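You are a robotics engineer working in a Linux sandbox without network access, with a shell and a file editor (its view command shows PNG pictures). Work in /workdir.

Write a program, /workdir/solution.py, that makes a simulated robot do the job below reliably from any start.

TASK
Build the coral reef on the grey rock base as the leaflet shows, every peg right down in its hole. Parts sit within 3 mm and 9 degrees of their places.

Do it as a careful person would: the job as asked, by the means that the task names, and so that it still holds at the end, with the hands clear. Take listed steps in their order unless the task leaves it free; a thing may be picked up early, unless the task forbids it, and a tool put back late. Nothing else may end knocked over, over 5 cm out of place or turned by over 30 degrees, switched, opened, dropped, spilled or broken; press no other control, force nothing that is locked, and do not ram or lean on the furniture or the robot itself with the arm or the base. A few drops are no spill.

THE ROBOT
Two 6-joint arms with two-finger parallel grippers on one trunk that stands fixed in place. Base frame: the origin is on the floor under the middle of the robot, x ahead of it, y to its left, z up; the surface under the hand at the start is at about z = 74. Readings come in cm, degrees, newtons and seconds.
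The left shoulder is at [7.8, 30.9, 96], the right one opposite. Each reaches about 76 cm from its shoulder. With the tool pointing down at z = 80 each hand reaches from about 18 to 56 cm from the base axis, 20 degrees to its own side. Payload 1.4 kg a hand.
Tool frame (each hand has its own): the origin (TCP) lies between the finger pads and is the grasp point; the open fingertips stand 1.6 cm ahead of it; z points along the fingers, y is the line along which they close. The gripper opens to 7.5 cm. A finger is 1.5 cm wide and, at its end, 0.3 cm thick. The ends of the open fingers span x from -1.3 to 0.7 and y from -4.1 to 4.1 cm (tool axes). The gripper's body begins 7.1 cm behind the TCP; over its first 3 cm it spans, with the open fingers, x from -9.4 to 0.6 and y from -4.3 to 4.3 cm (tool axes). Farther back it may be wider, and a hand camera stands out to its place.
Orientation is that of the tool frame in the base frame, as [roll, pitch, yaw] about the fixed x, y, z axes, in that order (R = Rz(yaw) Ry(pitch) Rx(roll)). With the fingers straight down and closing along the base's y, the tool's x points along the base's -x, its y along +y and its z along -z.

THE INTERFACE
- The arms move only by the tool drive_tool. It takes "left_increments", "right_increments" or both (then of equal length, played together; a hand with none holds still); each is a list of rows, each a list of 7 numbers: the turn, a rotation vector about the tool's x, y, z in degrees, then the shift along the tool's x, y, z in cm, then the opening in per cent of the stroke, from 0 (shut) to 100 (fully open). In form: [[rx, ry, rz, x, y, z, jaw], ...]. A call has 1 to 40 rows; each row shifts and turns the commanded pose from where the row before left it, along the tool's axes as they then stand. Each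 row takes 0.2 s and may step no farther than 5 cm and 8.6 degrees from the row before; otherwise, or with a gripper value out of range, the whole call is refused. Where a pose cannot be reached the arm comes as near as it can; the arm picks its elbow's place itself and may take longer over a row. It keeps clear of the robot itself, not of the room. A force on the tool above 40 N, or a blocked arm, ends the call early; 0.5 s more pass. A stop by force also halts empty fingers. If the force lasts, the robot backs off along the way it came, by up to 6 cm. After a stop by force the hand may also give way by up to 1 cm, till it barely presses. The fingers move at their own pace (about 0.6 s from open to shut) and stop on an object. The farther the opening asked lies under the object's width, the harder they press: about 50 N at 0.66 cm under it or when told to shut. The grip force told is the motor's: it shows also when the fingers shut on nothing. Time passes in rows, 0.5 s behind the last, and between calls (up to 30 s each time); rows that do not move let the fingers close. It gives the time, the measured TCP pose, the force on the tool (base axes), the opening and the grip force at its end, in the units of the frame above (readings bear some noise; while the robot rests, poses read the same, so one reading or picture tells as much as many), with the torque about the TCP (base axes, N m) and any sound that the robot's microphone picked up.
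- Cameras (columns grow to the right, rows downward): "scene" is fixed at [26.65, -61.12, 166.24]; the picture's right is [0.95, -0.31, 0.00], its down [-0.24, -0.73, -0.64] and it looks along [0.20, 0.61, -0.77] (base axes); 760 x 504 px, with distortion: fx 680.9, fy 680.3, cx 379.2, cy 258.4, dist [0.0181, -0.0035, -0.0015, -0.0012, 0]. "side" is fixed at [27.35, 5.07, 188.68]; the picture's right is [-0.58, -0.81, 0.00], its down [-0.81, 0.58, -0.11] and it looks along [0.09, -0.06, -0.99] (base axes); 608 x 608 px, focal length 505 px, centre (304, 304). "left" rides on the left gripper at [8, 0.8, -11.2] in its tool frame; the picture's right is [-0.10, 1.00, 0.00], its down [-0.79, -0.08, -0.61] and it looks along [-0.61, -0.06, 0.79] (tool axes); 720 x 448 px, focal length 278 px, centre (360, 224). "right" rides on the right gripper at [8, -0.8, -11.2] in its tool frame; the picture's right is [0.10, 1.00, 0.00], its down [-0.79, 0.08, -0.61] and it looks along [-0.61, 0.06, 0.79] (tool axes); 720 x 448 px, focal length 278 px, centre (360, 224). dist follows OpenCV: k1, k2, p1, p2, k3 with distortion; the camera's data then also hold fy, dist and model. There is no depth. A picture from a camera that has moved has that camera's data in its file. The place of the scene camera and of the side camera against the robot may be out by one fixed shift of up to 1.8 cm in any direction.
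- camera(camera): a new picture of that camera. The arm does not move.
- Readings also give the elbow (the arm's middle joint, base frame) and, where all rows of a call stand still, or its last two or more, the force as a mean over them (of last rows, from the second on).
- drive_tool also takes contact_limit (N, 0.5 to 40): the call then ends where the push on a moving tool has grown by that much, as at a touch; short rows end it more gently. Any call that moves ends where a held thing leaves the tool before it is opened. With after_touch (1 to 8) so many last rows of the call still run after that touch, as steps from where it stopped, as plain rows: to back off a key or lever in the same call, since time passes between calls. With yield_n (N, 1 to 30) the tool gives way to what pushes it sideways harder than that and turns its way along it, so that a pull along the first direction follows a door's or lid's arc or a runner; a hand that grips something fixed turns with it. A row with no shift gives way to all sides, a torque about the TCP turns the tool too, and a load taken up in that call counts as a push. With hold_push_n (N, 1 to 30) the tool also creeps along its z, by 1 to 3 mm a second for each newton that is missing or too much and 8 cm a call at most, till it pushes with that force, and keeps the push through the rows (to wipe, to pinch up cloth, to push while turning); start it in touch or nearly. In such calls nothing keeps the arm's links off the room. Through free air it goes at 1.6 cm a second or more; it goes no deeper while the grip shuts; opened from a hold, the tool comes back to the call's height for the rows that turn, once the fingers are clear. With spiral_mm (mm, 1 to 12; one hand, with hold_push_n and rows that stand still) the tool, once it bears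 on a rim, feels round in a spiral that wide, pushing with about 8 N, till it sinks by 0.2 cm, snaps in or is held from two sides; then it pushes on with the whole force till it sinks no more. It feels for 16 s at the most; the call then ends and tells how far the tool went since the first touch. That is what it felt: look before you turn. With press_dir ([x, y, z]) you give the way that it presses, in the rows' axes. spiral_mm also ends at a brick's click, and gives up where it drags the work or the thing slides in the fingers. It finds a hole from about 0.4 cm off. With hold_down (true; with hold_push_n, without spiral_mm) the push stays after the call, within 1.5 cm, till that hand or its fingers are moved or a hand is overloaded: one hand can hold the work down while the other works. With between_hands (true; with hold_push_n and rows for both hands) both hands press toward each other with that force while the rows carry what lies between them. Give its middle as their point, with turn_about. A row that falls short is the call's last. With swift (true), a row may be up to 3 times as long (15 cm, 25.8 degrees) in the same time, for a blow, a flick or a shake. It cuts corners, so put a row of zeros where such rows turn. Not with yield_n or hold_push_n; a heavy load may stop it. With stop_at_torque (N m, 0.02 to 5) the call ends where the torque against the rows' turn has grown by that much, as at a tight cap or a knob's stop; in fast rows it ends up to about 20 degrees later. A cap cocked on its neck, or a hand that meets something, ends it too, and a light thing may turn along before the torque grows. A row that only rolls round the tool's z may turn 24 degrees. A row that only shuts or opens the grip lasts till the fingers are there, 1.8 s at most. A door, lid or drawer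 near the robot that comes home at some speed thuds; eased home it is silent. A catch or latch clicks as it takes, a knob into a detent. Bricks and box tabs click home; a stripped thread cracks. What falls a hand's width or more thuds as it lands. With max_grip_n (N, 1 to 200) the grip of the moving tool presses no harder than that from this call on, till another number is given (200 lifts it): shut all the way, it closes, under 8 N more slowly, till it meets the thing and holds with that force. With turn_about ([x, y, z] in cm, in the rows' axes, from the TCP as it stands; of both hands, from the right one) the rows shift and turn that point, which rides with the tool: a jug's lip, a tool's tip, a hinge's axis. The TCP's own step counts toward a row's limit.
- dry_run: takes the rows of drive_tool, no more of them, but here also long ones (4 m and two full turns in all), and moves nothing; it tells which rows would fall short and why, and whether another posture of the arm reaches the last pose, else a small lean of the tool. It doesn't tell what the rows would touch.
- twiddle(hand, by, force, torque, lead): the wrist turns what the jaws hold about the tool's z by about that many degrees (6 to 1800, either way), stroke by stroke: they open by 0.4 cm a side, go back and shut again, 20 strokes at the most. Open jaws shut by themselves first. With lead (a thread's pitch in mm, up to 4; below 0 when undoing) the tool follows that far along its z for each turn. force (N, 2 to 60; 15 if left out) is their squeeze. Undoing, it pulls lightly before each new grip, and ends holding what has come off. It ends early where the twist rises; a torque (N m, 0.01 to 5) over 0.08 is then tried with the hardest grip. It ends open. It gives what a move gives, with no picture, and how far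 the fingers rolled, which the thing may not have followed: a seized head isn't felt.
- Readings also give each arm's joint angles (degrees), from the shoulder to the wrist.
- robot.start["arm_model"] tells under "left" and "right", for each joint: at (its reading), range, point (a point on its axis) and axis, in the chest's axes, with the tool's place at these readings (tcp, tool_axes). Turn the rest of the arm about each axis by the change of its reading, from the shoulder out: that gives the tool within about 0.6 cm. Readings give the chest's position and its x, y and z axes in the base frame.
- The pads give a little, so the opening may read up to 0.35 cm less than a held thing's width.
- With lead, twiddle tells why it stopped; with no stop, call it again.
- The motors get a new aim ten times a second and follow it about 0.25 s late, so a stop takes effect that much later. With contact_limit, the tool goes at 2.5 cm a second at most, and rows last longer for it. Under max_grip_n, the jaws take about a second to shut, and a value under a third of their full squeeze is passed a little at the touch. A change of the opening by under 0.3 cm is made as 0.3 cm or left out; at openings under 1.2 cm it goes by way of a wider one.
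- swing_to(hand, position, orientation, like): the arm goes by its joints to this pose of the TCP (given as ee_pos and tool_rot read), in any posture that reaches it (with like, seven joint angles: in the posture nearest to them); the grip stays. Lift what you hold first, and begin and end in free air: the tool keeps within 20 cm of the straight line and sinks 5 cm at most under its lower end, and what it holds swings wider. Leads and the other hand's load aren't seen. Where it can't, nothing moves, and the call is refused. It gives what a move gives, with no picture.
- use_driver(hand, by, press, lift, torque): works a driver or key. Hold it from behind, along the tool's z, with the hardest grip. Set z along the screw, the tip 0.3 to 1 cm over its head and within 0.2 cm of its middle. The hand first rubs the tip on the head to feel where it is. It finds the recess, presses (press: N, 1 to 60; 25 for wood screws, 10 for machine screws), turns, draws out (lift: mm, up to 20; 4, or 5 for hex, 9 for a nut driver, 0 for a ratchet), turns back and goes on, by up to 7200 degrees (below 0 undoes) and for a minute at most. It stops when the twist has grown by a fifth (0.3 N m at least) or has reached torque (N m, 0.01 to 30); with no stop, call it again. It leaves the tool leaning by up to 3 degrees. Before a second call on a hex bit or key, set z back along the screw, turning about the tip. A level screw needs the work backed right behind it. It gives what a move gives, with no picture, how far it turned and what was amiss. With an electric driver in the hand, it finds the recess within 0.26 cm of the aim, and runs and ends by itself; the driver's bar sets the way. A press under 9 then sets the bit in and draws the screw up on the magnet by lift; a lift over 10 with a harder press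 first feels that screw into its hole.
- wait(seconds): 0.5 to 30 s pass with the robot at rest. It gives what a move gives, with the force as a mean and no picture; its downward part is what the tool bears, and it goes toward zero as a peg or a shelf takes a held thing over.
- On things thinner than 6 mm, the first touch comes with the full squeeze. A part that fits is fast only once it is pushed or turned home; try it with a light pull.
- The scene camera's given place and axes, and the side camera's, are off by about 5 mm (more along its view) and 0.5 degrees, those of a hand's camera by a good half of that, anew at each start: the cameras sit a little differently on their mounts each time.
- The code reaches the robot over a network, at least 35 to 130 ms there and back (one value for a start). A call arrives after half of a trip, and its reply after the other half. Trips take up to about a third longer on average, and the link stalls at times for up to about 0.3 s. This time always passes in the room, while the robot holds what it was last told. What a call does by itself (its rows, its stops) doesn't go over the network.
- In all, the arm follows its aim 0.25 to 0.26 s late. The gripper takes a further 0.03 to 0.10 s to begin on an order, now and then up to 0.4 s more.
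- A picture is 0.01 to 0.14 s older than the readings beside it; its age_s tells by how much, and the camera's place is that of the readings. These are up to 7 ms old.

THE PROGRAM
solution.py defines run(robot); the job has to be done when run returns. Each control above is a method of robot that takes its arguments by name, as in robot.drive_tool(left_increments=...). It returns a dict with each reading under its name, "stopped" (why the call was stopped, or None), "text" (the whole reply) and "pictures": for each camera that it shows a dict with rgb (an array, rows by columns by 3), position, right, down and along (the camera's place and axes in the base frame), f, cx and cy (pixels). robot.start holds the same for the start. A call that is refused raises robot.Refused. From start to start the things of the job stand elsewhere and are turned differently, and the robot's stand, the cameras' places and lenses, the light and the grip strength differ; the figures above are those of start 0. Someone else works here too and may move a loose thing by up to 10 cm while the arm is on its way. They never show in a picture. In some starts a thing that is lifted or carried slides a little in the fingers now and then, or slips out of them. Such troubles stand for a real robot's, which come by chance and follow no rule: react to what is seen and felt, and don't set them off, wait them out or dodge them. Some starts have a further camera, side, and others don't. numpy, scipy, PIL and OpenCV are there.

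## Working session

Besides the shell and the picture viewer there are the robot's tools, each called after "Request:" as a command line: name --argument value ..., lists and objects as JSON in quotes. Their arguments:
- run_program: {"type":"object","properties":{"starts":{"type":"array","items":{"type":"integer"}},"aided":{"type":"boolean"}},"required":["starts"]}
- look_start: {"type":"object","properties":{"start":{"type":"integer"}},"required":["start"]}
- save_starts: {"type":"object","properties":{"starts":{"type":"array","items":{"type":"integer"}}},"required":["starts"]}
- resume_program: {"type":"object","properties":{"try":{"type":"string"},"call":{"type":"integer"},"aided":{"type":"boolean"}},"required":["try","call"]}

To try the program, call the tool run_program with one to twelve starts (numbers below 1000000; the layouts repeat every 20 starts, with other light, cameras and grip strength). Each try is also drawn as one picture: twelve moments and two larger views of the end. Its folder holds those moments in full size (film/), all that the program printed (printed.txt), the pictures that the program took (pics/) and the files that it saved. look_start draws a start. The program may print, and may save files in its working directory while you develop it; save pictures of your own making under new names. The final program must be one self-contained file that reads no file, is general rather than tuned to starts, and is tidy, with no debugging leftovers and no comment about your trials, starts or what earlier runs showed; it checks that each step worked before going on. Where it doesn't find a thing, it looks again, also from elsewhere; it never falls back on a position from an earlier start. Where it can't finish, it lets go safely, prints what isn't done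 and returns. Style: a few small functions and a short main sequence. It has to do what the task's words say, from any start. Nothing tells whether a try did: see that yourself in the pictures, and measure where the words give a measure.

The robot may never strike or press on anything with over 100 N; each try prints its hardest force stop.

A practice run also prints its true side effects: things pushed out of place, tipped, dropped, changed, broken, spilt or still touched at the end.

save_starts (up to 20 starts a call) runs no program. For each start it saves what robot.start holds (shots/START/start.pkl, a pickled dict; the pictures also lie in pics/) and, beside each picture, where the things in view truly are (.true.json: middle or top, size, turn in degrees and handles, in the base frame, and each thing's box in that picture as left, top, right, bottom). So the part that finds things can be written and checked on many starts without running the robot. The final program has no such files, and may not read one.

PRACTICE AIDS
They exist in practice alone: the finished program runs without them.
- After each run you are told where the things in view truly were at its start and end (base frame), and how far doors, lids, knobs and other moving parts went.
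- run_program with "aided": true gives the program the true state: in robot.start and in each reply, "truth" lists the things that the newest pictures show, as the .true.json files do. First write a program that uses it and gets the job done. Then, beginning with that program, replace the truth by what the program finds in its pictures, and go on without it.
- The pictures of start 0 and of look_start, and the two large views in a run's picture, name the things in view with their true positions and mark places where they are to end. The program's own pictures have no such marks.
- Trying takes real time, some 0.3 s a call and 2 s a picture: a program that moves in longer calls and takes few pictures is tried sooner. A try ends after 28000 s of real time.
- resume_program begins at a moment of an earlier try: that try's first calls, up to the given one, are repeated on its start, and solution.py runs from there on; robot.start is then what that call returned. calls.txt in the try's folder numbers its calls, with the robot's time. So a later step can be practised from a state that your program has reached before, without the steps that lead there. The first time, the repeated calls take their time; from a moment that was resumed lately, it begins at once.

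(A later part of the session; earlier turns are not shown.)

Request:
run_program --starts '[56,65,66,67,68,69,70,71,72,73,74,75]'

```text
start 56: the program ran to its end; ended at 1003 s after 808 calls; force stops 0; side effects: none; picture: runs/017_start56/film.png
truly, at the start (base frame, cm): rock base middle [50.3, 12.2, 76.6], turned -90.0 degrees; cup coral middle [53.9, 39.6, 77.6], turned -60.0 degrees; tube sponge middle [53.9, 46.6, 79.0], turned -105.0 degrees; tube sponge middle [54.1, -22.4, 79.0], turned -90.0 degrees; staghorn coral middle [45.4, 39.6, 79.1], turned -65.0 degrees; staghorn coral middle [54.1, -15.4, 79.1], turned -75.0 degrees; sea fan middle [45.6, -15.4, 79.1], turned -80.0 degrees; brain coral middle [45.4, 32.6, 77.9], turned -90.0 degrees; sea urchin middle [45.4, 46.6, 77.7], turned -110.0 degrees; sea anemone middle [45.6, -8.4, 77.8], turned -115.0 degrees; plate coral middle [45.7, -22.4, 78.0], turned -70.0 degrees; rock pillar middle [53.9, 32.6, 78.1], turned -75.0 degrees; rock pillar middle [54.1, -8.4, 78.1], turned -120.0 degrees; rock ledge middle [64.5, 12.2, 77.1], turned -90.0 degrees; reef ware board middle [57.0, 12.1, 75.3], turned -90.0 degrees
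truly, at the end (base frame, cm): rock base middle [50.4, 12.2, 76.6], turned -90.0 degrees; cup coral middle [53.6, 12.1, 79.0], turned -90.0 degrees; tube sponge middle [52.7, 23.9, 80.4], turned -90.0 degrees; tube sponge middle [52.8, 0.4, 80.4], turned -91.0 degrees; staghorn coral middle [53.6, 18.2, 86.9], turned -89.0 degrees; staghorn coral middle [53.7, 6.2, 86.9], turned -90.0 degrees; sea fan middle [53.7, 12.2, 86.9], turned -91.0 degrees; brain coral middle [46.6, 21.4, 79.3], turned -90.0 degrees; sea urchin middle [45.9, 15.2, 79.1], turned -89.0 degrees; sea anemone middle [45.9, 9.1, 79.2], turned -90.0 degrees; plate coral middle [46.6, 2.8, 79.4], turned -90.0 degrees; rock pillar middle [53.6, 17.7, 79.5], turned -90.0 degrees; rock pillar middle [53.6, 6.7, 79.5], turned -90.0 degrees; rock ledge middle [53.6, 12.2, 82.7], turned -90.0 degrees; reef ware board middle [57.0, 12.2, 75.3], turned -90.0 degrees
The reef is built.

start 65: the program ran to its end; ended at 950 s after 783 calls; force stops 0; side effects: none; picture: runs/017_start65/film.png
truly, at the start (base frame, cm): rock base middle [49.4, 14.1, 76.6], turned -89.0 degrees; cup coral middle [52.6, 41.6, 77.6], turned -59.0 degrees; tube sponge middle [52.5, 48.6, 79.0], turned -104.0 degrees; tube sponge middle [53.7, -20.4, 79.0], turned -89.0 degrees; staghorn coral middle [44.1, 41.4, 79.1], turned -64.0 degrees; staghorn coral middle [53.6, -13.4, 79.1], turned -74.0 degrees; sea fan middle [45.1, -13.5, 79.1], turned -79.0 degrees; brain coral middle [44.3, 34.4, 77.9], turned -89.0 degrees; sea urchin middle [44.0, 48.4, 77.7], turned -109.0 degrees; sea anemone middle [45.0, -6.5, 77.8], turned -114.0 degrees; plate coral middle [45.3, -20.6, 78.0], turned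 -69.0 degrees; rock pillar middle [52.8, 34.6, 78.1], turned -74.0 degrees; rock pillar middle [53.5, -6.4, 78.1], turned -119.0 degrees; rock ledge middle [63.6, 14.3, 77.1], turned -89.0 degrees
truly, at the end (base frame, cm): rock base middle [49.5, 14.1, 76.6], turned -89.0 degrees; cup coral middle [52.7, 14.1, 79.0], turned -89.0 degrees; tube sponge middle [51.7, 25.8, 80.4], turned -90.0 degrees; tube sponge middle [52.1, 2.3, 80.4], turned -91.0 degrees; staghorn coral middle [52.7, 20.1, 86.9], turned -89.0 degrees; staghorn coral middle [52.9, 8.1, 86.9], turned -90.0 degrees; sea fan middle [52.7, 14.1, 86.9], turned -89.0 degrees; brain coral middle [45.5, 23.3, 79.3], turned -89.0 degrees; sea urchin middle [44.9, 17.1, 79.1], turned -89.0 degrees; sea anemone middle [45.0, 10.9, 79.2], turned -88.0 degrees; plate coral middle [45.9, 4.7, 79.4], turned -89.0 degrees; rock pillar middle [52.6, 19.6, 79.5], turned -89.0 degrees; rock pillar middle [52.8, 8.6, 79.5], turned -90.0 degrees; rock ledge middle [52.8, 14.1, 82.7], turned -89.0 degrees; reef ware board middle [56.1, 14.2, 75.3], turned -89.0 degrees
The reef is built.

start 66: the program ran to its end; ended at 1054 s after 827 calls; force stops 0; side effects: none; picture: runs/017_start66/film.png
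truly, at the start (base frame, cm): rock base middle [49.5, 12.9, 76.6], turned -90.0 degrees; cup coral middle [53.4, 40.3, 77.6], turned -60.0 degrees; tube sponge middle [53.4, 47.3, 79.0], turned -105.0 degrees; tube sponge middle [52.9, -21.7, 79.0], turned -90.0 degrees; staghorn coral middle [44.9, 40.3, 79.1], turned -65.0 degrees; staghorn coral middle [53.0, -14.7, 79.1], turned -75.0 degrees; sea fan middle [44.5, -14.7, 79.1], turned -80.0 degrees; brain coral middle [44.8, 33.3, 77.9], turned -90.0 degrees; sea urchin middle [44.9, 47.3, 77.7], turned -110.0 degrees; sea anemone middle [44.5, -7.7, 77.8], turned -115.0 degrees; plate coral middle [44.5, -21.7, 78.0], turned -70.0 degrees; rock pillar middle [53.3, 33.3, 78.1], turned -75.0 degrees; rock pillar middle [53.0, -7.7, 78.1], turned -120.0 degrees; rock ledge middle [63.7, 12.7, 77.1], turned -90.0 degrees
truly, at the end (base frame, cm): rock base middle [49.5, 12.9, 76.6], turned -90.0 degrees; cup coral middle [52.7, 12.8, 79.0], turned -91.0 degrees; tube sponge middle [52.0, 24.6, 80.4], turned -91.0 degrees; tube sponge middle [51.9, 1.0, 80.4], turned -93.0 degrees; staghorn coral middle [52.9, 18.7, 86.9], turned -91.0 degrees; staghorn coral middle [52.8, 6.8, 86.9], turned -91.0 degrees; sea fan middle [52.8, 12.7, 86.9], turned -90.0 degrees; brain coral middle [45.8, 22.1, 79.3], turned -90.0 degrees; sea urchin middle [45.1, 15.9, 79.1], turned -90.0 degrees; sea anemone middle [45.0, 9.8, 79.2], turned -90.0 degrees; plate coral middle [45.7, 3.5, 79.4], turned -90.0 degrees; rock pillar middle [52.8, 18.3, 79.5], turned -90.0 degrees; rock pillar middle [52.7, 7.3, 79.5], turned -90.0 degrees; rock ledge middle [52.8, 12.8, 82.7], turned -90.0 degrees; reef ware board middle [56.2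, 12.8, 75.3], turned -90.0 degrees
The reef is built.

start 67: the program ran to its end; ended at 960 s after 817 calls; force stops 0; side effects: none; picture: runs/017_start67/film.png
truly, at the start (base frame, cm): rock base middle [49.1, 12.1, 76.6], turned -91.0 degrees; cup coral middle [53.2, 39.4, 77.6], turned -61.0 degrees; tube sponge middle [53.4, 46.4, 79.0], turned -106.0 degrees; tube sponge middle [52.3, -22.6, 79.0], turned -91.0 degrees; staghorn coral middle [44.7, 39.6, 79.1], turned -66.0 degrees; staghorn coral middle [52.4, -15.6, 79.1], turned -76.0 degrees; sea fan middle [43.9, -15.4, 79.1], turned -81.0 degrees; brain coral middle [44.6, 32.6, 77.9], turned -91.0 degrees; sea urchin middle [44.9, 46.6, 77.7], turned -111.0 degrees; sea anemone middle [44.0, -8.4, 77.8], turned -116.0 degrees; plate coral middle [43.8, -22.4, 78.0], turned -71.0 degrees; rock pillar middle [53.1, 32.4, 78.1], turned -76.0 degrees; rock pillar middle [52.5, -8.6, 78.1], turned -121.0 degrees; rock ledge middle [63.3, 11.8, 77.1], turned -91.0 degrees
truly, at the end (base frame, cm): rock base middle [49.2, 12.1, 76.6], turned -91.0 degrees; cup coral middle [52.3, 12.0, 79.0], turned -91.0 degrees; tube sponge middle [51.8, 23.8, 80.4], turned -91.0 degrees; tube sponge middle [51.3, 0.2, 80.4], turned -93.0 degrees; staghorn coral middle [52.5, 18.0, 86.9], turned -91.0 degrees; staghorn coral middle [52.3, 6.0, 86.9], turned -89.0 degrees; sea fan middle [52.5, 12.0, 86.9], turned -91.0 degrees; brain coral middle [45.5, 21.4, 79.3], turned -91.0 degrees; sea urchin middle [44.7, 15.2, 79.1], turned -92.0 degrees; sea anemone middle [44.6, 9.0, 79.2], turned -89.0 degrees; plate coral middle [45.2, 2.8, 79.4], turned -90.0 degrees; rock pillar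 middle [52.5, 17.5, 79.5], turned -92.0 degrees; rock pillar middle [52.3, 6.5, 79.5], turned -91.0 degrees; rock ledge middle [52.4, 12.0, 82.7], turned -91.0 degrees; reef ware board middle [55.8, 11.9, 75.3], turned -91.0 degrees
The reef is built.

start 68: the program ran to its end; ended at 983 s after 805 calls; force stops 0; side effects: none; picture: runs/017_start68/film.png
truly, at the start (base frame, cm): rock base middle [49.8, 14.2, 76.6], turned -89.0 degrees; cup coral middle [53.0, 41.7, 77.6], turned -59.0 degrees; tube sponge middle [52.8, 48.7, 79.0], turned -104.0 degrees; tube sponge middle [54.2, -20.3, 79.0], turned -89.0 degrees; staghorn coral middle [44.5, 41.5, 79.1], turned -64.0 degrees; staghorn coral middle [54.1, -13.3, 79.1], turned -74.0 degrees; sea fan middle [45.6, -13.5, 79.1], turned -79.0 degrees; brain coral middle [44.6, 34.5, 77.9], turned -89.0 degrees; sea urchin middle [44.3, 48.5, 77.7], turned -109.0 degrees; sea anemone middle [45.4, -6.5, 77.8], turned -114.0 degrees; plate coral middle [45.8, -20.5, 78.0], turned -69.0 degrees; rock pillar middle [53.1, 34.7, 78.1], turned -74.0 degrees; rock pillar middle [53.9, -6.3, 78.1], turned -119.0 degrees; rock ledge middle [64.0, 14.4, 77.1], turned -89.0 degrees; reef ware board middle [56.5, 14.3, 75.3], turned -89.0 degrees
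truly, at the end (base frame, cm): rock base middle [49.9, 14.2, 76.6], turned -89.0 degrees; cup coral middle [53.1, 14.2, 79.0], turned -88.0 degrees; tube sponge middle [52.1, 25.9, 80.4], turned -89.0 degrees; tube sponge middle [52.5, 2.4, 80.4], turned -91.0 degrees; staghorn coral middle [53.0, 20.1, 86.9], turned -89.0 degrees; staghorn coral middle [53.3, 8.2, 86.9], turned -90.0 degrees; sea fan middle [53.2, 14.2, 86.9], turned -88.0 degrees; brain coral middle [45.9, 23.3, 79.3], turned -89.0 degrees; sea urchin middle [45.3, 17.1, 79.1], turned -88.0 degrees; sea anemone middle [45.4, 11.0, 79.2], turned -88.0 degrees; plate coral middle [46.3, 4.8, 79.4], turned -89.0 degrees; rock pillar middle [53.0, 19.7, 79.5], turned -89.0 degrees; rock pillar middle [53.2, 8.7, 79.5], turned -89.0 degrees; rock ledge middle [53.2, 14.2, 82.7], turned -89.0 degrees; reef ware board middle [56.5, 14.3, 75.3], turned -89.0 degrees
The reef is built.

start 69: the program ran to its end; ended at 1039 s after 822 calls; force stops 0; side effects: none; picture: runs/017_start69/film.png
truly, at the start (base frame, cm): rock base middle [49.7, 12.0, 76.6], turned -91.0 degrees; cup coral middle [53.9, 39.4, 77.6], turned -61.0 degrees; tube sponge middle [54.1, 46.4, 79.0], turned -106.0 degrees; tube sponge middle [52.7, -22.6, 79.0], turned -91.0 degrees; staghorn coral middle [45.4, 39.6, 79.1], turned -66.0 degrees; staghorn coral middle [52.8, -15.6, 79.1], turned -76.0 degrees; sea fan middle [44.3, -15.4, 79.1], turned -81.0 degrees; brain coral middle [45.3, 32.6, 77.9], turned -91.0 degrees; sea urchin middle [45.6, 46.6, 77.7], turned -111.0 degrees; sea anemone middle [44.5, -8.4, 77.8], turned -116.0 degrees; plate coral middle [44.2, -22.4, 78.0], turned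 -71.0 degrees; rock pillar middle [53.8, 32.4, 78.1], turned -76.0 degrees; rock pillar middle [53.0, -8.6, 78.1], turned -121.0 degrees; rock ledge middle [63.9, 11.7, 77.1], turned -91.0 degrees
truly, at the end (base frame, cm): rock base middle [49.7, 12.0, 76.6], turned -91.0 degrees; cup coral middle [53.0, 11.9, 79.0], turned -91.0 degrees; tube sponge middle [52.4, 23.7, 80.4], turned -91.0 degrees; tube sponge middle [51.9, 0.1, 80.4], turned -93.0 degrees; staghorn coral middle [53.1, 17.9, 86.9], turned -91.0 degrees; staghorn coral middle [52.9, 5.9, 86.9], turned -91.0 degrees; sea fan middle [53.0, 11.9, 86.9], turned -91.0 degrees; brain coral middle [46.2, 21.3, 79.3], turned -91.0 degrees; sea urchin middle [45.3, 15.1, 79.1], turned -91.0 degrees; sea anemone middle [45.2, 9.0, 79.2], turned -90.0 degrees; plate coral middle [45.8, 2.8, 79.4], turned -91.0 degrees; rock pillar middle [53.1, 17.4, 79.5], turned -91.0 degrees; rock pillar middle [52.9, 6.4, 79.5], turned -91.0 degrees; rock ledge middle [53.0, 11.9, 82.7], turned -91.0 degrees; reef ware board middle [56.4, 11.8, 75.3], turned -91.0 degrees
The reef is built.

start 70: the program ran to its end; ended at 963 s after 818 calls; force stops 0; side effects: none; picture: runs/017_start70/film.png
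truly, at the start (base frame, cm): rock base middle [49.1, 12.1, 76.6], turned -90.0 degrees; cup coral middle [52.7, 39.6, 77.6], turned -60.0 degrees; tube sponge middle [52.7, 46.6, 79.0], turned -105.0 degrees; tube sponge middle [53.0, -22.4, 79.0], turned -90.0 degrees; staghorn coral middle [44.2, 39.6, 79.1], turned -65.0 degrees; staghorn coral middle [53.0, -15.4, 79.1], turned -75.0 degrees; sea fan middle [44.5, -15.4, 79.1], turned -80.0 degrees; brain coral middle [44.2, 32.6, 77.9], turned -90.0 degrees; sea urchin middle [44.2, 46.6, 77.7], turned -110.0 degrees; sea anemone middle [44.4, -8.4, 77.8], turned -115.0 degrees; plate coral middle [44.5, -22.5, 78.0], turned -70.0 degrees; rock pillar middle [52.7, 32.6, 78.1], turned -75.0 degrees; rock pillar middle [52.9, -8.4, 78.1], turned -120.0 degrees; rock ledge middle [63.3, 12.1, 77.1], turned -90.0 degrees
truly, at the end (base frame, cm): rock base middle [49.2, 12.1, 76.6], turned -90.0 degrees; cup coral middle [52.4, 12.1, 79.0], turned -88.0 degrees; tube sponge middle [51.5, 23.9, 80.4], turned -90.0 degrees; tube sponge middle [51.7, 0.3, 80.4], turned -91.0 degrees; staghorn coral middle [52.2, 18.0, 86.9], turned -90.0 degrees; staghorn coral middle [52.4, 6.1, 86.9], turned -90.0 degrees; sea fan middle [52.3, 12.0, 86.9], turned -91.0 degrees; brain coral middle [45.3, 21.4, 79.3], turned -89.0 degrees; sea urchin middle [44.7, 15.2, 79.1], turned -90.0 degrees; sea anemone middle [44.7, 9.0, 79.2], turned -89.0 degrees; plate coral middle [45.4, 2.8, 79.4], turned -90.0 degrees; rock pillar middle [52.3, 17.6, 79.5], turned -90.0 degrees; rock pillar middle [52.4, 6.6, 79.5], turned -90.0 degrees; rock ledge middle [52.4, 12.1, 82.7], turned -89.0 degrees; reef ware board middle [55.9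, 12.1, 75.3], turned -90.0 degrees
The reef is built.

start 71: the program ran to its end; ended at 941 s after 792 calls; force stops 0; side effects: none; picture: runs/017_start71/film.png
truly, at the start (base frame, cm): rock base middle [49.4, 11.7, 76.6], turned -89.0 degrees; cup coral middle [52.6, 39.3, 77.6], turned -59.0 degrees; tube sponge middle [52.5, 46.3, 79.0], turned -104.0 degrees; tube sponge middle [53.7, -22.7, 79.0], turned -89.0 degrees; staghorn coral middle [44.1, 39.1, 79.1], turned -64.0 degrees; staghorn coral middle [53.6, -15.7, 79.1], turned -74.0 degrees; sea fan middle [45.1, -15.9, 79.1], turned -79.0 degrees; brain coral middle [44.2, 32.1, 77.9], turned -89.0 degrees; sea urchin middle [44.0, 46.1, 77.7], turned -109.0 degrees; sea anemone middle [45.0, -8.9, 77.8], turned -114.0 degrees; plate coral middle [45.2, -22.9, 78.0], turned -69.0 degrees; rock pillar middle [52.7, 32.3, 78.1], turned -74.0 degrees; rock pillar middle [53.4, -8.7, 78.1], turned -119.0 degrees; rock ledge middle [63.6, 11.9, 77.1], turned -89.0 degrees
truly, at the end (base frame, cm): rock base middle [49.4, 11.7, 76.6], turned -89.0 degrees; cup coral middle [52.7, 11.8, 79.0], turned -88.0 degrees; tube sponge middle [51.7, 23.5, 80.4], turned -90.0 degrees; tube sponge middle [52.0, 0.0, 80.4], turned -91.0 degrees; staghorn coral middle [52.6, 17.8, 86.9], turned -90.0 degrees; staghorn coral middle [52.8, 5.8, 86.9], turned -90.0 degrees; sea fan middle [52.7, 11.8, 86.9], turned -90.0 degrees; brain coral middle [45.5, 20.9, 79.3], turned -89.0 degrees; sea urchin middle [44.9, 14.7, 79.1], turned -89.0 degrees; sea anemone middle [45.0, 8.5, 79.2], turned -88.0 degrees; plate coral middle [45.8, 2.3, 79.4], turned -90.0 degrees; rock pillar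 middle [52.6, 17.3, 79.5], turned -89.0 degrees; rock pillar middle [52.8, 6.3, 79.5], turned -89.0 degrees; rock ledge middle [52.7, 11.8, 82.7], turned -89.0 degrees; reef ware board middle [56.1, 11.8, 75.3], turned -89.0 degrees
The reef is built.

start 72: the program ran to its end; ended at 952 s after 815 calls; force stops 0; side effects: none; picture: runs/017_start72/film.png
truly, at the start (base frame, cm): rock base middle [50.8, 13.0, 76.6], turned -90.0 degrees; cup coral middle [54.5, 40.5, 77.6], turned -60.0 degrees; tube sponge middle [54.5, 47.5, 79.0], turned -105.0 degrees; tube sponge middle [54.5, -21.5, 79.0], turned -90.0 degrees; staghorn coral middle [46.0, 40.5, 79.1], turned -65.0 degrees; staghorn coral middle [54.5, -14.5, 79.1], turned -75.0 degrees; sea fan middle [46.0, -14.5, 79.1], turned -80.0 degrees; brain coral middle [46.0, 33.5, 77.9], turned -90.0 degrees; sea urchin middle [46.0, 47.5, 77.7], turned -110.0 degrees; sea anemone middle [46.0, -7.5, 77.8], turned -115.0 degrees; plate coral middle [46.0, -21.5, 78.0], turned -70.0 degrees; rock pillar middle [54.5, 33.5, 78.1], turned -75.0 degrees; rock pillar middle [54.5, -7.5, 78.1], turned -120.0 degrees; rock ledge middle [65.0, 13.0, 77.1], turned -90.0 degrees
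truly, at the end (base frame, cm): rock base middle [50.8, 13.1, 76.6], turned -90.0 degrees; cup coral middle [54.1, 13.0, 79.0], turned -90.0 degrees; tube sponge middle [53.2, 24.8, 80.4], turned -90.0 degrees; tube sponge middle [53.3, 1.2, 80.4], turned -92.0 degrees; staghorn coral middle [54.1, 19.0, 86.9], turned -91.0 degrees; staghorn coral middle [54.1, 7.0, 86.9], turned -93.0 degrees; sea fan middle [54.1, 13.0, 86.9], turned -91.0 degrees; brain coral middle [47.1, 22.3, 79.3], turned -90.0 degrees; sea urchin middle [46.4, 16.1, 79.1], turned -89.0 degrees; sea anemone middle [46.4, 9.9, 79.2], turned -89.0 degrees; plate coral middle [47.1, 3.7, 79.4], turned -90.0 degrees; rock pillar middle [54.1, 18.5, 79.5], turned -90.0 degrees; rock pillar middle [54.1, 7.5, 79.5], turned -90.0 degrees; rock ledge middle [54.1, 13.0, 82.7], turned -90.0 degrees; reef ware board middle [57.5, 13.0, 75.3], turned -90.0 degrees
The reef is built.

start 73: the program ran to its end; ended at 1007 s after 856 calls; force stops 0; side effects: none; picture: runs/017_start73/film.png
truly, at the start (base frame, cm): rock base middle [50.8, 13.0, 76.6], turned -90.0 degrees; cup coral middle [54.5, 40.5, 77.6], turned -60.0 degrees; tube sponge middle [54.5, 47.5, 79.0], turned -105.0 degrees; tube sponge middle [54.5, -21.5, 79.0], turned -90.0 degrees; staghorn coral middle [46.0, 40.5, 79.1], turned -65.0 degrees; staghorn coral middle [54.5, -14.5, 79.1], turned -75.0 degrees; sea fan middle [46.0, -14.5, 79.1], turned -80.0 degrees; brain coral middle [46.0, 33.5, 77.9], turned -90.0 degrees; sea urchin middle [46.0, 47.5, 77.7], turned -110.0 degrees; sea anemone middle [46.0, -7.5, 77.8], turned -115.0 degrees; plate coral middle [46.0, -21.5, 78.0], turned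 -70.0 degrees; rock pillar middle [54.5, 33.5, 78.1], turned -75.0 degrees; rock pillar middle [54.5, -7.5, 78.1], turned -120.0 degrees; rock ledge middle [65.0, 13.0, 77.1], turned -90.0 degrees
truly, at the end (base frame, cm): rock base middle [50.9, 13.1, 76.6], turned -90.0 degrees; cup coral middle [54.0, 13.0, 79.0], turned -90.0 degrees; tube sponge middle [53.3, 24.8, 80.4], turned -90.0 degrees; tube sponge middle [53.3, 1.2, 80.4], turned -91.0 degrees; staghorn coral middle [54.1, 19.1, 86.9], turned -89.0 degrees; staghorn coral middle [54.2, 7.1, 86.9], turned -91.0 degrees; sea fan middle [54.1, 13.1, 86.9], turned -89.0 degrees; brain coral middle [47.1, 22.3, 79.3], turned -90.0 degrees; sea urchin middle [46.3, 16.1, 79.1], turned -91.0 degrees; sea anemone middle [46.4, 9.9, 79.2], turned -89.0 degrees; plate coral middle [47.1, 3.7, 79.4], turned -90.0 degrees; rock pillar middle [54.1, 18.5, 79.5], turned -89.0 degrees; rock pillar middle [54.1, 7.6, 79.5], turned -90.0 degrees; rock ledge middle [54.1, 13.1, 82.7], turned -90.0 degrees; reef ware board middle [57.5, 13.0, 75.3], turned -90.0 degrees
The reef is built.

start 74: the program ran to its end; ended at 1073 s after 864 calls; force stops 0; side effects: none; picture: runs/017_start74/film.png
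truly, at the start (base frame, cm): rock base middle [48.9, 12.6, 76.6], turned -90.0 degrees; cup coral middle [52.4, 40.0, 77.6], turned -60.0 degrees; tube sponge middle [52.3, 47.0, 79.0], turned -105.0 degrees; tube sponge middle [52.9, -21.9, 79.0], turned -90.0 degrees; staghorn coral middle [43.9, 40.0, 79.1], turned -65.0 degrees; staghorn coral middle [52.8, -15.0, 79.1], turned -75.0 degrees; sea fan middle [44.3, -15.0, 79.1], turned -80.0 degrees; brain coral middle [43.9, 33.0, 77.9], turned -90.0 degrees; sea urchin middle [43.8, 47.0, 77.7], turned -110.0 degrees; sea anemone middle [44.3, -8.0, 77.8], turned -115.0 degrees; plate coral middle [44.4, -22.0, 78.0], turned -70.0 degrees; rock pillar middle [52.4, 33.0, 78.1], turned -75.0 degrees; rock pillar middle [52.8, -7.9, 78.1], turned -120.0 degrees; rock ledge middle [63.1, 12.6, 77.1], turned -90.0 degrees; reef ware board middle [55.6, 12.6, 75.3], turned -90.0 degrees
truly, at the end (base frame, cm): rock base middle [48.9, 12.6, 76.6], turned -90.0 degrees; cup coral middle [52.1, 12.5, 79.0], turned -90.0 degrees; tube sponge middle [51.3, 24.3, 80.4], turned -90.0 degrees; tube sponge middle [51.5, 0.8, 80.4], turned -93.0 degrees; staghorn coral middle [52.1, 18.6, 86.9], turned -90.0 degrees; staghorn coral middle [52.2, 6.6, 86.9], turned -91.0 degrees; sea fan middle [52.2, 12.6, 86.9], turned -89.0 degrees; brain coral middle [45.1, 21.8, 79.3], turned -90.0 degrees; sea urchin middle [44.4, 15.6, 79.1], turned -90.0 degrees; sea anemone middle [44.5, 9.4, 79.2], turned -89.0 degrees; plate coral middle [45.2, 3.2, 79.4], turned -90.0 degrees; rock pillar middle [52.1, 18.1, 79.5], turned -89.0 degrees; rock pillar middle [52.2, 7.0, 79.5], turned -89.0 degrees; rock ledge middle [52.1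, 12.6, 82.7], turned -89.0 degrees; reef ware board middle [55.6, 12.6, 75.3], turned -90.0 degrees
Setback with the rock ledge: stopped in row 1 (left hand): the held thing left the tool; the commanded pose is now the measured one.
The reef is built.

start 75: the program ran to its end; ended at 1054 s after 860 calls; force stops 0; side effects: none; picture: runs/017_start75/film.png
truly, at the start (base frame, cm): rock base middle [50.5, 12.0, 76.6], turned -90.0 degrees; cup coral middle [54.3, 39.4, 77.6], turned -60.0 degrees; tube sponge middle [54.3, 46.4, 79.0], turned -105.0 degrees; tube sponge middle [54.1, -22.6, 79.0], turned -90.0 degrees; staghorn coral middle [45.8, 39.5, 79.1], turned -65.0 degrees; staghorn coral middle [54.1, -15.6, 79.1], turned -75.0 degrees; sea fan middle [45.6, -15.5, 79.1], turned -80.0 degrees; brain coral middle [45.7, 32.5, 77.9], turned -90.0 degrees; sea urchin middle [45.8, 46.5, 77.7], turned -110.0 degrees; sea anemone middle [45.6, -8.5, 77.8], turned -115.0 degrees; plate coral middle [45.6, -22.6, 78.0], turned -70.0 degrees; rock pillar middle [54.2, 32.4, 78.1], turned -75.0 degrees; rock pillar middle [54.1, -8.6, 78.1], turned -120.0 degrees; rock ledge middle [64.7, 11.9, 77.1], turned -90.0 degrees
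truly, at the end (base frame, cm): rock base middle [50.5, 12.0, 76.6], turned -90.0 degrees; cup coral middle [53.7, 11.9, 79.0], turned -90.0 degrees; tube sponge middle [53.0, 23.7, 80.4], turned -91.0 degrees; tube sponge middle [52.9, 0.1, 80.4], turned -93.0 degrees; staghorn coral middle [53.7, 17.9, 86.9], turned -91.0 degrees; staghorn coral middle [53.7, 5.9, 86.9], turned -91.0 degrees; sea fan middle [53.8, 11.9, 86.9], turned -90.0 degrees; brain coral middle [46.8, 21.2, 79.3], turned -90.0 degrees; sea urchin middle [46.0, 15.1, 79.1], turned -89.0 degrees; sea anemone middle [46.0, 8.9, 79.2], turned -89.0 degrees; plate coral middle [46.7, 2.6, 79.4], turned -90.0 degrees; rock pillar middle [53.7, 17.4, 79.5], turned -91.0 degrees; rock pillar middle [53.7, 6.4, 79.5], turned -92.0 degrees; rock ledge middle [53.7, 11.9, 82.7], turned -90.0 degrees; reef ware board middle [57.2, 11.9, 75.3], turned -90.0 degrees
Setback with the rock ledge: stopped in row 3 (left hand): the held thing left the tool; the commanded pose is now the measured one.
The reef is built.
```

```bash
cd /workdir && ls && wc -l src/* && cat runs/017_start74/out.txt | head -120
```

```text
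ba1.pkl
ba1.py
clean_v11.py
dbg.py
exp1.py
exp2.py
exp3.py
exp4.py
exp5.py
exp6.py
exp7.py
exp8.py
explib.py
fing.py
fing2.py
geo.py
hand.py
kin.py
mk.sh
mont.py
none.py
o29.pkl
off.py
pairs.pkl
pics
runs
shots
show.py
solution.py
src
src_v10
src_v11
src_v7
src_v8
src_v9
start0
sumry.sh
t1.py
t10.py
t11.py
t12.py
t13.py
t14.py
t15.py
t16.py
t17.py
t18.py
t19.py
t2.py
t20.py
t21.py
t22.py
t23.py
t24.py
t25.py
t26.py
t27.py
t28.py
t29.py
t3.py
t30.py
t31.py
t32.py
t33.py
t4.py
t40.py
t41.py
t42.py
t43.py
t44.py
t45.py
t46.py
t47.py
t48.py
t49.py
t5.py
t50.py
t6.py
t7.py
t8.py
t9.py
tab.py
v
   68 src/a_geom.py
  152 src/b_vision.py
  220 src/c_kit.py
  182 src/d_arm.py
  117 src/e_plan.py
  249 src/f_work.py
  988 total
find_base (9, array([48.4 , 13.51]), np.float64(0.25648883080567886))
find_base (9, array([48.11, 11.84]), np.float64(-0.8390594837893423))
   look 0 c 6 get_bearings r True 230 0.69 innov [-0.27 -0.73 -0.15 -0.43 -0.07  0.02] w 7.5 base [ 0.05 -0.    0.  ] 
find_base (9, array([51.07, 10.77]), np.float64(3.4751894403500057))
   look 1 c 12 get_bearings l True 293 0.90 innov [-0.26  1.04 -0.51  0.22  0.22  0.11] w 7.5 base [-0.03 -0.01  0.01] 
cup coral call 12 left [-30.  20.   0.] t 15.4
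   look 2 c 16 take l True 113 0.87 innov [-0.25  0.12 -0.21  0.12 -0.4  -0.01] w 4.6 base [-0.01 -0.    0.01] 
    spot take cup_coral 1 True 25 0.78 [ 0.08  0.02 -0.05 -0.   -0.01  0.01]  
   settle 17 F [0.5, 0.4, -0.3] w 4.6 off [-0.25  0.55 -0.02 -0.08 -0.04 -0.22]
   look 3 c 22 take l True 102 0.85 innov [-0.01 -0.06  0.07  0.03  0.03  0.  ] w 4.6 base [-0.01 -0.    0.01] 
    spot take cup_coral 1 True 25 0.78 [-0.01 -0.02  0.01  0.01 -0.02 -0.02]  
   settle 28 F [2.2, 1.0, 0.2] w 4.6 off [ 0.12 -0.41 -0.1   0.32 -0.01  0.12]
   look 4 c 32 take l True 73 0.78 innov [-0.02 -0.02 -0.05  0.02 -0.02 -0.01] w 2.64 base [-0.01 -0.    0.01] 
   look 5 c 37 lift l True 116 0.88 innov [-0.02  0.02 -0.06 -0.   -0.01 -0.05] w 2.62 base [-0.01 -0.    0.01] 
   look 6 c 42 set_down l True 175 0.84 innov [ 0.37 -0.02  0.11  0.19  0.26 -0.02] w 2.62 base [-0.05 -0.    0.01] 
   look 7 c 44 set_down r True 182 0.83 innov [-0.23 -0.84 -0.05  0.19 -0.2   0.03] w 7.5 base [-0.03 -0.01  0.01] 
    spot set_down cup_coral 2 True 60 0.74 [-0.63  0.21  1.21 -0.04 -0.    0.13]  
   settle 45 F [-0.6, -0.2, 0.3] w 2.62 off [ 0.11 -0.08  0.44  0.11  0.02  0.46]
   look 8 c 50 set_down l True 175 0.81 innov [ 0.25 -0.03 -0.07 -0.02  0.03 -0.02] w 2.62 base [-0.06 -0.01  0.01] 
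   look 9 c 52 set_down r True 184 0.83 innov [-0.05 -0.08  0.02  0.01  0.01 -0.02] w 7.5 base [-0.05 -0.01  0.01] 
    spot set_down cup_coral 2 True 62 0.78 [ 0.7   0.23  0.34 -0.    0.   -0.01]  
   hover 54 F [-0.9, 0.6, -0.6] w 2.62 off [ 0.11  0.35  0.03 -0.05 -0.07  1.57]
   down 0.04 64 F [-0.4, 0.1, 1.8] w 2.62 off [-0.01 -0.05  0.07  0.02  0.01  0.08]
   look 10 c 72 build l True 164 0.80 innov [ 0.16  0.01 -0.17 -0.05 -0.07 -0.04] w 4.62 base [-0.05 -0.01  0.01] 
    spot build cup_coral 1 True 31 0.97 [-0.01  0.13  0.01  0.   -0.02  0.09]  
rock pillar call 73 left [-45.  25.   0.] t 86.3
   look 11 c 76 take l True 194 0.80 innov [-0.07 -0.08 -0.05  0.06 -0.07  0.05] w 5.42 base [-0.04 -0.01  0.01] 
    spot take rock_pillar 1 True 15 0.94 [-0.03  0.01  0.    0.    0.   -0.  ]  
   settle 78 F [0.1, -0.5, -0.8] w 5.42 off [-0.07 -0.01 -0.1  -0.08  0.01  0.01]
   look 12 c 83 take l True 192 0.83 innov [-0.07 -0.03  0.04  0.03  0.05  0.01] w 5.42 base [-0.04 -0.01  0.01] 
    spot take rock_pillar 1 True 16 1.00 [ 0.02  0.02 -0.    0.    0.   -0.  ]  
   settle 89 F [-0.7, -0.3, 0.1] w 5.42 off [-0.02  0.13 -0.06 -0.15 -0.01 -0.1 ]
   look 13 c 93 take l True 171 0.76 innov [ 0.03  0.02  0.11  0.01  0.04 -0.02] w 3.4 base [-0.07 -0.02  0.01] 
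   look 14 c 97 lift l True 186 0.82 innov [ 0.03  0.04 -0.03  0.    0.01 -0.07] w 3.4 base [-0.05 -0.02  0.02] 
   look 15 c 102 set_down l True 171 0.80 innov [ 0.2  -0.02  0.12  0.01  0.17  0.02] w 3.4 base [-0.07 -0.02  0.01] 
   look 16 c 104 set_down r True 204 0.72 innov [ 0.17 -0.03 -0.02 -0.07  0.08 -0.17] w 7.5 base [-0.06 -0.02  0.02] 
    spot set_down rock_pillar 2 True 36 0.82 [ 0.3  -0.12 -0.35  0.03 -0.03 -0.02]  
   settle 105 F [0.3, 0.6, 0.4] w 3.4 off [ 0.33 -0.4  -0.13  0.14  0.07  0.4 ]
   look 17 c 110 set_down l True 185 0.82 innov [ 0.13 -0.02  0.01  0.02  0.08  0.02] w 3.4 base [-0.07 -0.02  0.02] 
   look 18 c 113 set_down r True 203 0.73 innov [ 0.03  0.02  0.01  0.    0.02 -0.01] w 7.5 base [-0.06 -0.02  0.01] 
    spot set_down rock_pillar 2 True 29 0.71 [-0.18 -0.26  0.01  0.01  0.    0.01]  
   hover 115 F [0.8, -0.2, -0.2] w 3.4 off [-0.18 -0.1   0.32 -0.03  0.04  1.43]
   down -0.02 124 F [-0.8, -0.3, 2.1] w 3.4 off [-0.17 -0.51  0.56  0.02  0.01  0.03]
   look 19 c 132 build l True 182 0.81 innov [ 0.13  0.08 -0.19 -0.08 -0.11 -0.05] w 5.42 base [-0.09 -0.02  0.02] 
    spot build rock_pillar 1 True 16 1.00 [ 0.2   0.12 -0.   -0.   -0.   -0.01]  
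rock pillar call 133 right [30. 35.  0.] t 136.1
   look 20 c 137 take r True 97 0.76 innov [ 0.39  0.07  0.22 -0.18  0.17  0.2 ] w 5.4 base [-0.08 -0.    0.02] 
    spot take rock_pillar 1 True 14 0.88 [-0.1   0.59  0.    0.01  0.01 -0.05]  
   settle 138 F [-1.0, 0.6, -0.3] w 5.4 off [ 0.31  0.19  0.32 -0.01  0.12  0.  ]
   look 21 c 143 take r True 103 0.79 innov [ 0.02 -0.01  0.08 -0.06  0.03  0.02] w 5.4 base [-0.1  -0.    0.03] 
    spot take rock_pillar 1 True 15 0.94 [-0.    0.38 -0.    0.    0.   -0.01]  
   settle 147 F [1.0, -0.1, 0.5] w 5.4 off [-0.01  0.    0.03 -0.05  0.01 -0.04]
   look 22 c 151 take r True 46 0.63 innov [-0.03 -0.08 -0.19  0.04 -0.09  0.02] w 3.5 base [-0.07 -0.    0.03] 
   look 23 c 156 lift r True 115 0.82 innov [-0.01  0.05 -0.07  0.01 -0.09 -0.03] w 3.5 base [-0.09 -0.01  0.06] 
   look 24 c 163 set_down r True 166 0.72 innov [-0.35 -0.06 -0.04  0.02 -0.05 -0.21] w 3.5 base [-0.02 -0.01  0.06] 
   look 25 c 165 set_down l True 153 0.77 innov [ 0.23 -0.36  0.17  0.22  0.12 -0.07] w 5.42 base [-0.11 -0.01  0.06] 
    spot set_down rock_pillar 2 True 34 0.59 [ 1.53 -1.59 -0.32  0.03 -0.02  0.05]  
   settle 165 F [0.2, 0.5, -1.3] w 3.5 off [ 1.33 -1.63  0.14 -0.13  0.04  0.5 ]
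   look 26 c 170 set_down r True 174 0.77 innov [-0.04 -0.01 -0.01 -0.01  0.04 -0.05] w 3.5 base [-0.05 -0.02  0.05] 
   look 27 c 172 set_down l True 135 0.76 innov [ 0.04 -0.01 -0.    0.    0.    0.  ] w 5.42 base [-0.1  -0.02  0.05] 
    spot set_down rock_pillar 2 True 31 0.61 [-0.36  0.52  0.01  0.01 -0.    0.01]  
   hover 174 F [2.0, 1.8, 0.0] w 3.5 off [-0.24  0.37 -0.03  0.08  0.02  1.49]
   down -0.06 184 F [-2.4, -1.0, 2.2] w 3.5 off [ 0.15 -0.33 -0.03  0.14  0.02 -0.03]
   look 28 c 192 build r True 189 0.71 innov [-0.    0.02 -0.17  0.07 -0.09 -0.  ] w 5.4 base [-0.05 -0.03  0.04] 
    spot build rock_pillar 1 True 11 0.69 [-0.33  0.27  0.    0.    0.01 -0.  ]  
tube sponge call 193 left [-30.  20.   0.] t 207.1
   look 29 c 196 take l True 189 0.74 innov [-0.43  0.06 -0.23 -0.02 -0.27 -0.02] w 5.42 base [-0.07 -0.02  0.03] 
    spot take tube_sponge 1 True 25 0.78 [-0.06  0.11 -0.03  0.   -0.02  0.04]  
   settle 197 F [-1.7, -0.1, -0.1] w 5.42 off [-0.49  0.15 -0.15  0.07 -0.12 -0.05]
   look 30 c 203 take l True 108 0.67 innov [-0.29 -0.03  0.15 -0.03  0.02 -0.02] w 5.42 base [-0.08 -0.02  0.04] 
    spot take tube_sponge 1 True 28 0.88 [-0.01  0.02  0.01  0.01  0.    0.05]  
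   settle 207 F [0.8, 0.5, -0.3] w 5.42 off [-0.14  0.    0.2  -0.03  0.06 -0.08]
   look 31 c 211 take l True 56 0.54 innov [ 0.02  0.04  0.09 -0.03  0.02  0.02] w 2.51 base [-0.08 -0.02  0.04] 
   look 32 c 216 lift l True 158 0.71 innov [-0.05  0.03  0.05 -0.02  0.01 -0.02] w 2.51 base [-0.11 -0.01  0.04] 
   look 33 c 221 set_down l True 193 0.80 innov [-0.   -0.16 -0.02  0.07  0.12  0.03] w 2.51 base [-0.07 -0.01  0.04] 
   look 34 c 224 set_down r True 231 0.76 innov [-0.06 -0.04 -0.    0.04 -0.   -0.07] w 5.4 base [ 0.02 -0.    0.02] 
    spot set_down tube_sponge 2 True 34 0.61 [ 0.96 -0.64 -0.08  0.03  0.05  0.08]  
   settle 225 F [-0.5, 0.8, -1.0] w 2.51 off [ 0.57 -0.79  0.07  0.06  0.09  0.53]
   look 35 c 230 set_down l True 181 0.80 innov [ 0.14 -0.08 -0.1   0.02 -0.09  0.02] w 2.51 base [-0.06 -0.01  0.01] 
   look 36 c 232 set_down r True 237 0.79 innov [-0.03 -0.02  0.05  0.03 -0.01 -0.  ] w 5.4 base [-0.05 -0.01  0.01] 
    spot set_down tube_sponge 2 True 38 0.70 [ 0.04 -0.21  0.01  0.01  0.   -0.01]  
   hover 234 F [-0.4, 0.3, 0.2] w 2.51 off [ 0.16  0.04 -0.08  0.   -0.09  1.51]
   down -0.04 244 F [-1.1, 0.3, 1.5] w 2.51 off [ 0.16 -0.53 -0.07  0.07  0.05 -0.  ]
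   look 37 c 252 build l True 205 0.84 innov [ 0.08 -0.01 -0.15 -0.04 -0.12  0.03] w 5.4 base [-0.08 -0.01  0.  ] 
    spot build tube_sponge 1 True 26 0.81 [ 0.02  0.1   0.    0.02 -0.01  0.12]  
tube sponge call 253 right [32. 30.  0.] t 282.1
   look 38 c 257 take r True 199 0.72 innov [ 0.67 -0.28  0.08  0.03  0.19  0.25] w 5.4 base [-0.07 -0.02 -0.  ] 
    spot take tube_sponge 1 True 24 0.75 [ 0.03 -0.02  0.01 -0.   -0.   -0.04]  
   settle 258 F [-1.5, -0.7, 0.5] w 5.4 off [ 0.41  0.12  0.01  0.01  0.11 -0.07]
   look 39 c 265 take r True 81 0.56 innov [ 0.32 -0.01 -0.01  0.03  0.03  0.06] w 5.4 base [-0.04 -0.03 -0.03] 
    spot take tube_sponge 1 True 26 0.81 [-0.02 -0.06  0.    0.01 -0.02 -0.02]  
   settle 271 F [-0.2, 0.4, 0.1] w 5.4 off [-0.26  0.39  0.1  -0.1   0.06 -0.19]
   look 40 c 275 take r True 64 0.77 innov [ 0.   -0.06 -0.13  0.05 -0.06 -0.01] w 3.1 base [-0.04 -0.03 -0.03] 
   look 41 c 281 lift r True 100 0.58 innov [ 0.09  0.09 -0.07 -0.02 -0.02  0.  ] w 3.1 base [ 0.   -0.04 -0.04] 
   look 42 c 287 set_down r True 163 0.70 innov [-0.36 -0.04  0.19  0.   -0.12 -0.1 ] w 3.1 base [ 0.13 -0.02 -0.03] 
   look 43 c 289 set_down l True 126 0.81 innov [ 0.59 -0.11  0.21  0.11  0.1  -0.09] w 5.4 base [ 0.02 -0.02 -0.03] 
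    spot set_down tube_sponge 2 True 51 0.67 [-1.92 -1.27  0.45  0.05 -0.21 -0.3 ]  
   settle 289 F [-0.4, -0.1, -1.0] w 3.1 off [-3.   -0.95  0.6  -0.13 -0.24 -0.08]
   look 44 c 294 set_down r True 157 0.68 innov [-0.22 -0.09  0.24 -0.1   0.12 -0.01] w 3.08 base [ 0.07 -0.02 -0.02] 
   look 45 c 297 set_down l True 121 0.80 innov [ 0.06  0.01  0.03  0.01  0.01 -0.01] w 5.4 base [ 0.05 -0.02 -0.01] 
    spot set_down tube_sponge 2 True 58 0.73 [-0.54 -0.06  0.07  0.02  0.01 -0.04]  
   hover 299 F [0.3, 0.3, -0.8] w 3.08 off [-0.32  0.11 -0.04 -0.06 -0.02  1.37]
   down -0.02 309 F [-1.5, -0.6, 2.4] w 3.08 off [ 0.    0.06 -0.1   0.08 -0.05  0.01]
   look 46 c 317 build r True 189 0.72 innov [-0.11 -0.06  0.11 -0.07  0.11  0.01] w 5.38 base [ 0.06 -0.01 -0.02] 
    spot build tube_sponge 1 True 28 0.88 [-0.01  0.08  0.    0.01  0.    0.13]  
rock ledge call 318 left [-90.  40.  -9.] t 361.7
   look 47 c 322 take l True 61 0.88 innov [-0.16  0.59 -0.1  -0.29 -0.2  -0.1 ] w 6.19 base [ 0.06 -0.01 -0.02] 
    spot take rock_ledge 1 True 56 1.00 [ 0.    0.3  -0.02 -0.01 -0.   -0.  ]  
   settle 323 F [-4.9, 1.3, -0.2] w 6.19 off [-0.28  0.09  0.04  0.05 -0.    0.12]
   look 48 c 326 take l True 53 0.90 innov [-0.18  0.06 -0.09 -0.04 -0.05  0.05] w 6.19 base [ 0.06 -0.01 -0.02] 
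    spot take rock_ledge 1 True 51 0.91 [ 0.    0.12  0.02 -0.   -0.01 -0.01]  
   settle 331 F [1.6, 0.4, -0.2] w 6.19 off [ 0.22  0.06  0.09  0.08  0.06 -0.09]
   look 49 c 335 take l True 18 0.95 innov [ 0.14 -0.38 -0.02  0.16  0.08  0.01] w 4.73 base [ 0.06 -0.01 -0.02] 
  STOP 339 drive_tool stopped in row 1 (left hand): the held thing left the tool; the commanded pose is now the measured one
  TEXT 339 ['stopped in row 1 (left hand): the held thing left the tool; the commanded pose is now the measured one']
PRINT Setback with the rock ledge: stopped in row 1 (left hand): the held thing left the tool; the commanded pose is now the measured one.
   look 50 c 346 set_down l True 70 0.75 innov [ 0.11 -0.17  0.33  0.16  0.21  0.08] w 0.0 base [ 0.07 -0.01 -0.02] 
   look 51 c 348 set_down r True 122 0.55 innov [-0.08 -0.04 -0.12  0.03 -0.05 -0.04] w 5.38 base [ 0.13  0.01 -0.01] 
   hover 348 F [2.1, -0.3, 1.3] w 0.0 off [0. 0. 0. 0. 0. 6.]
   down 1.78 367 F [0.2, 1.4, 1.9] w 0.0 off [-0.28 -0.98 -0.07  0.1  -0.02  1.8 ]
```

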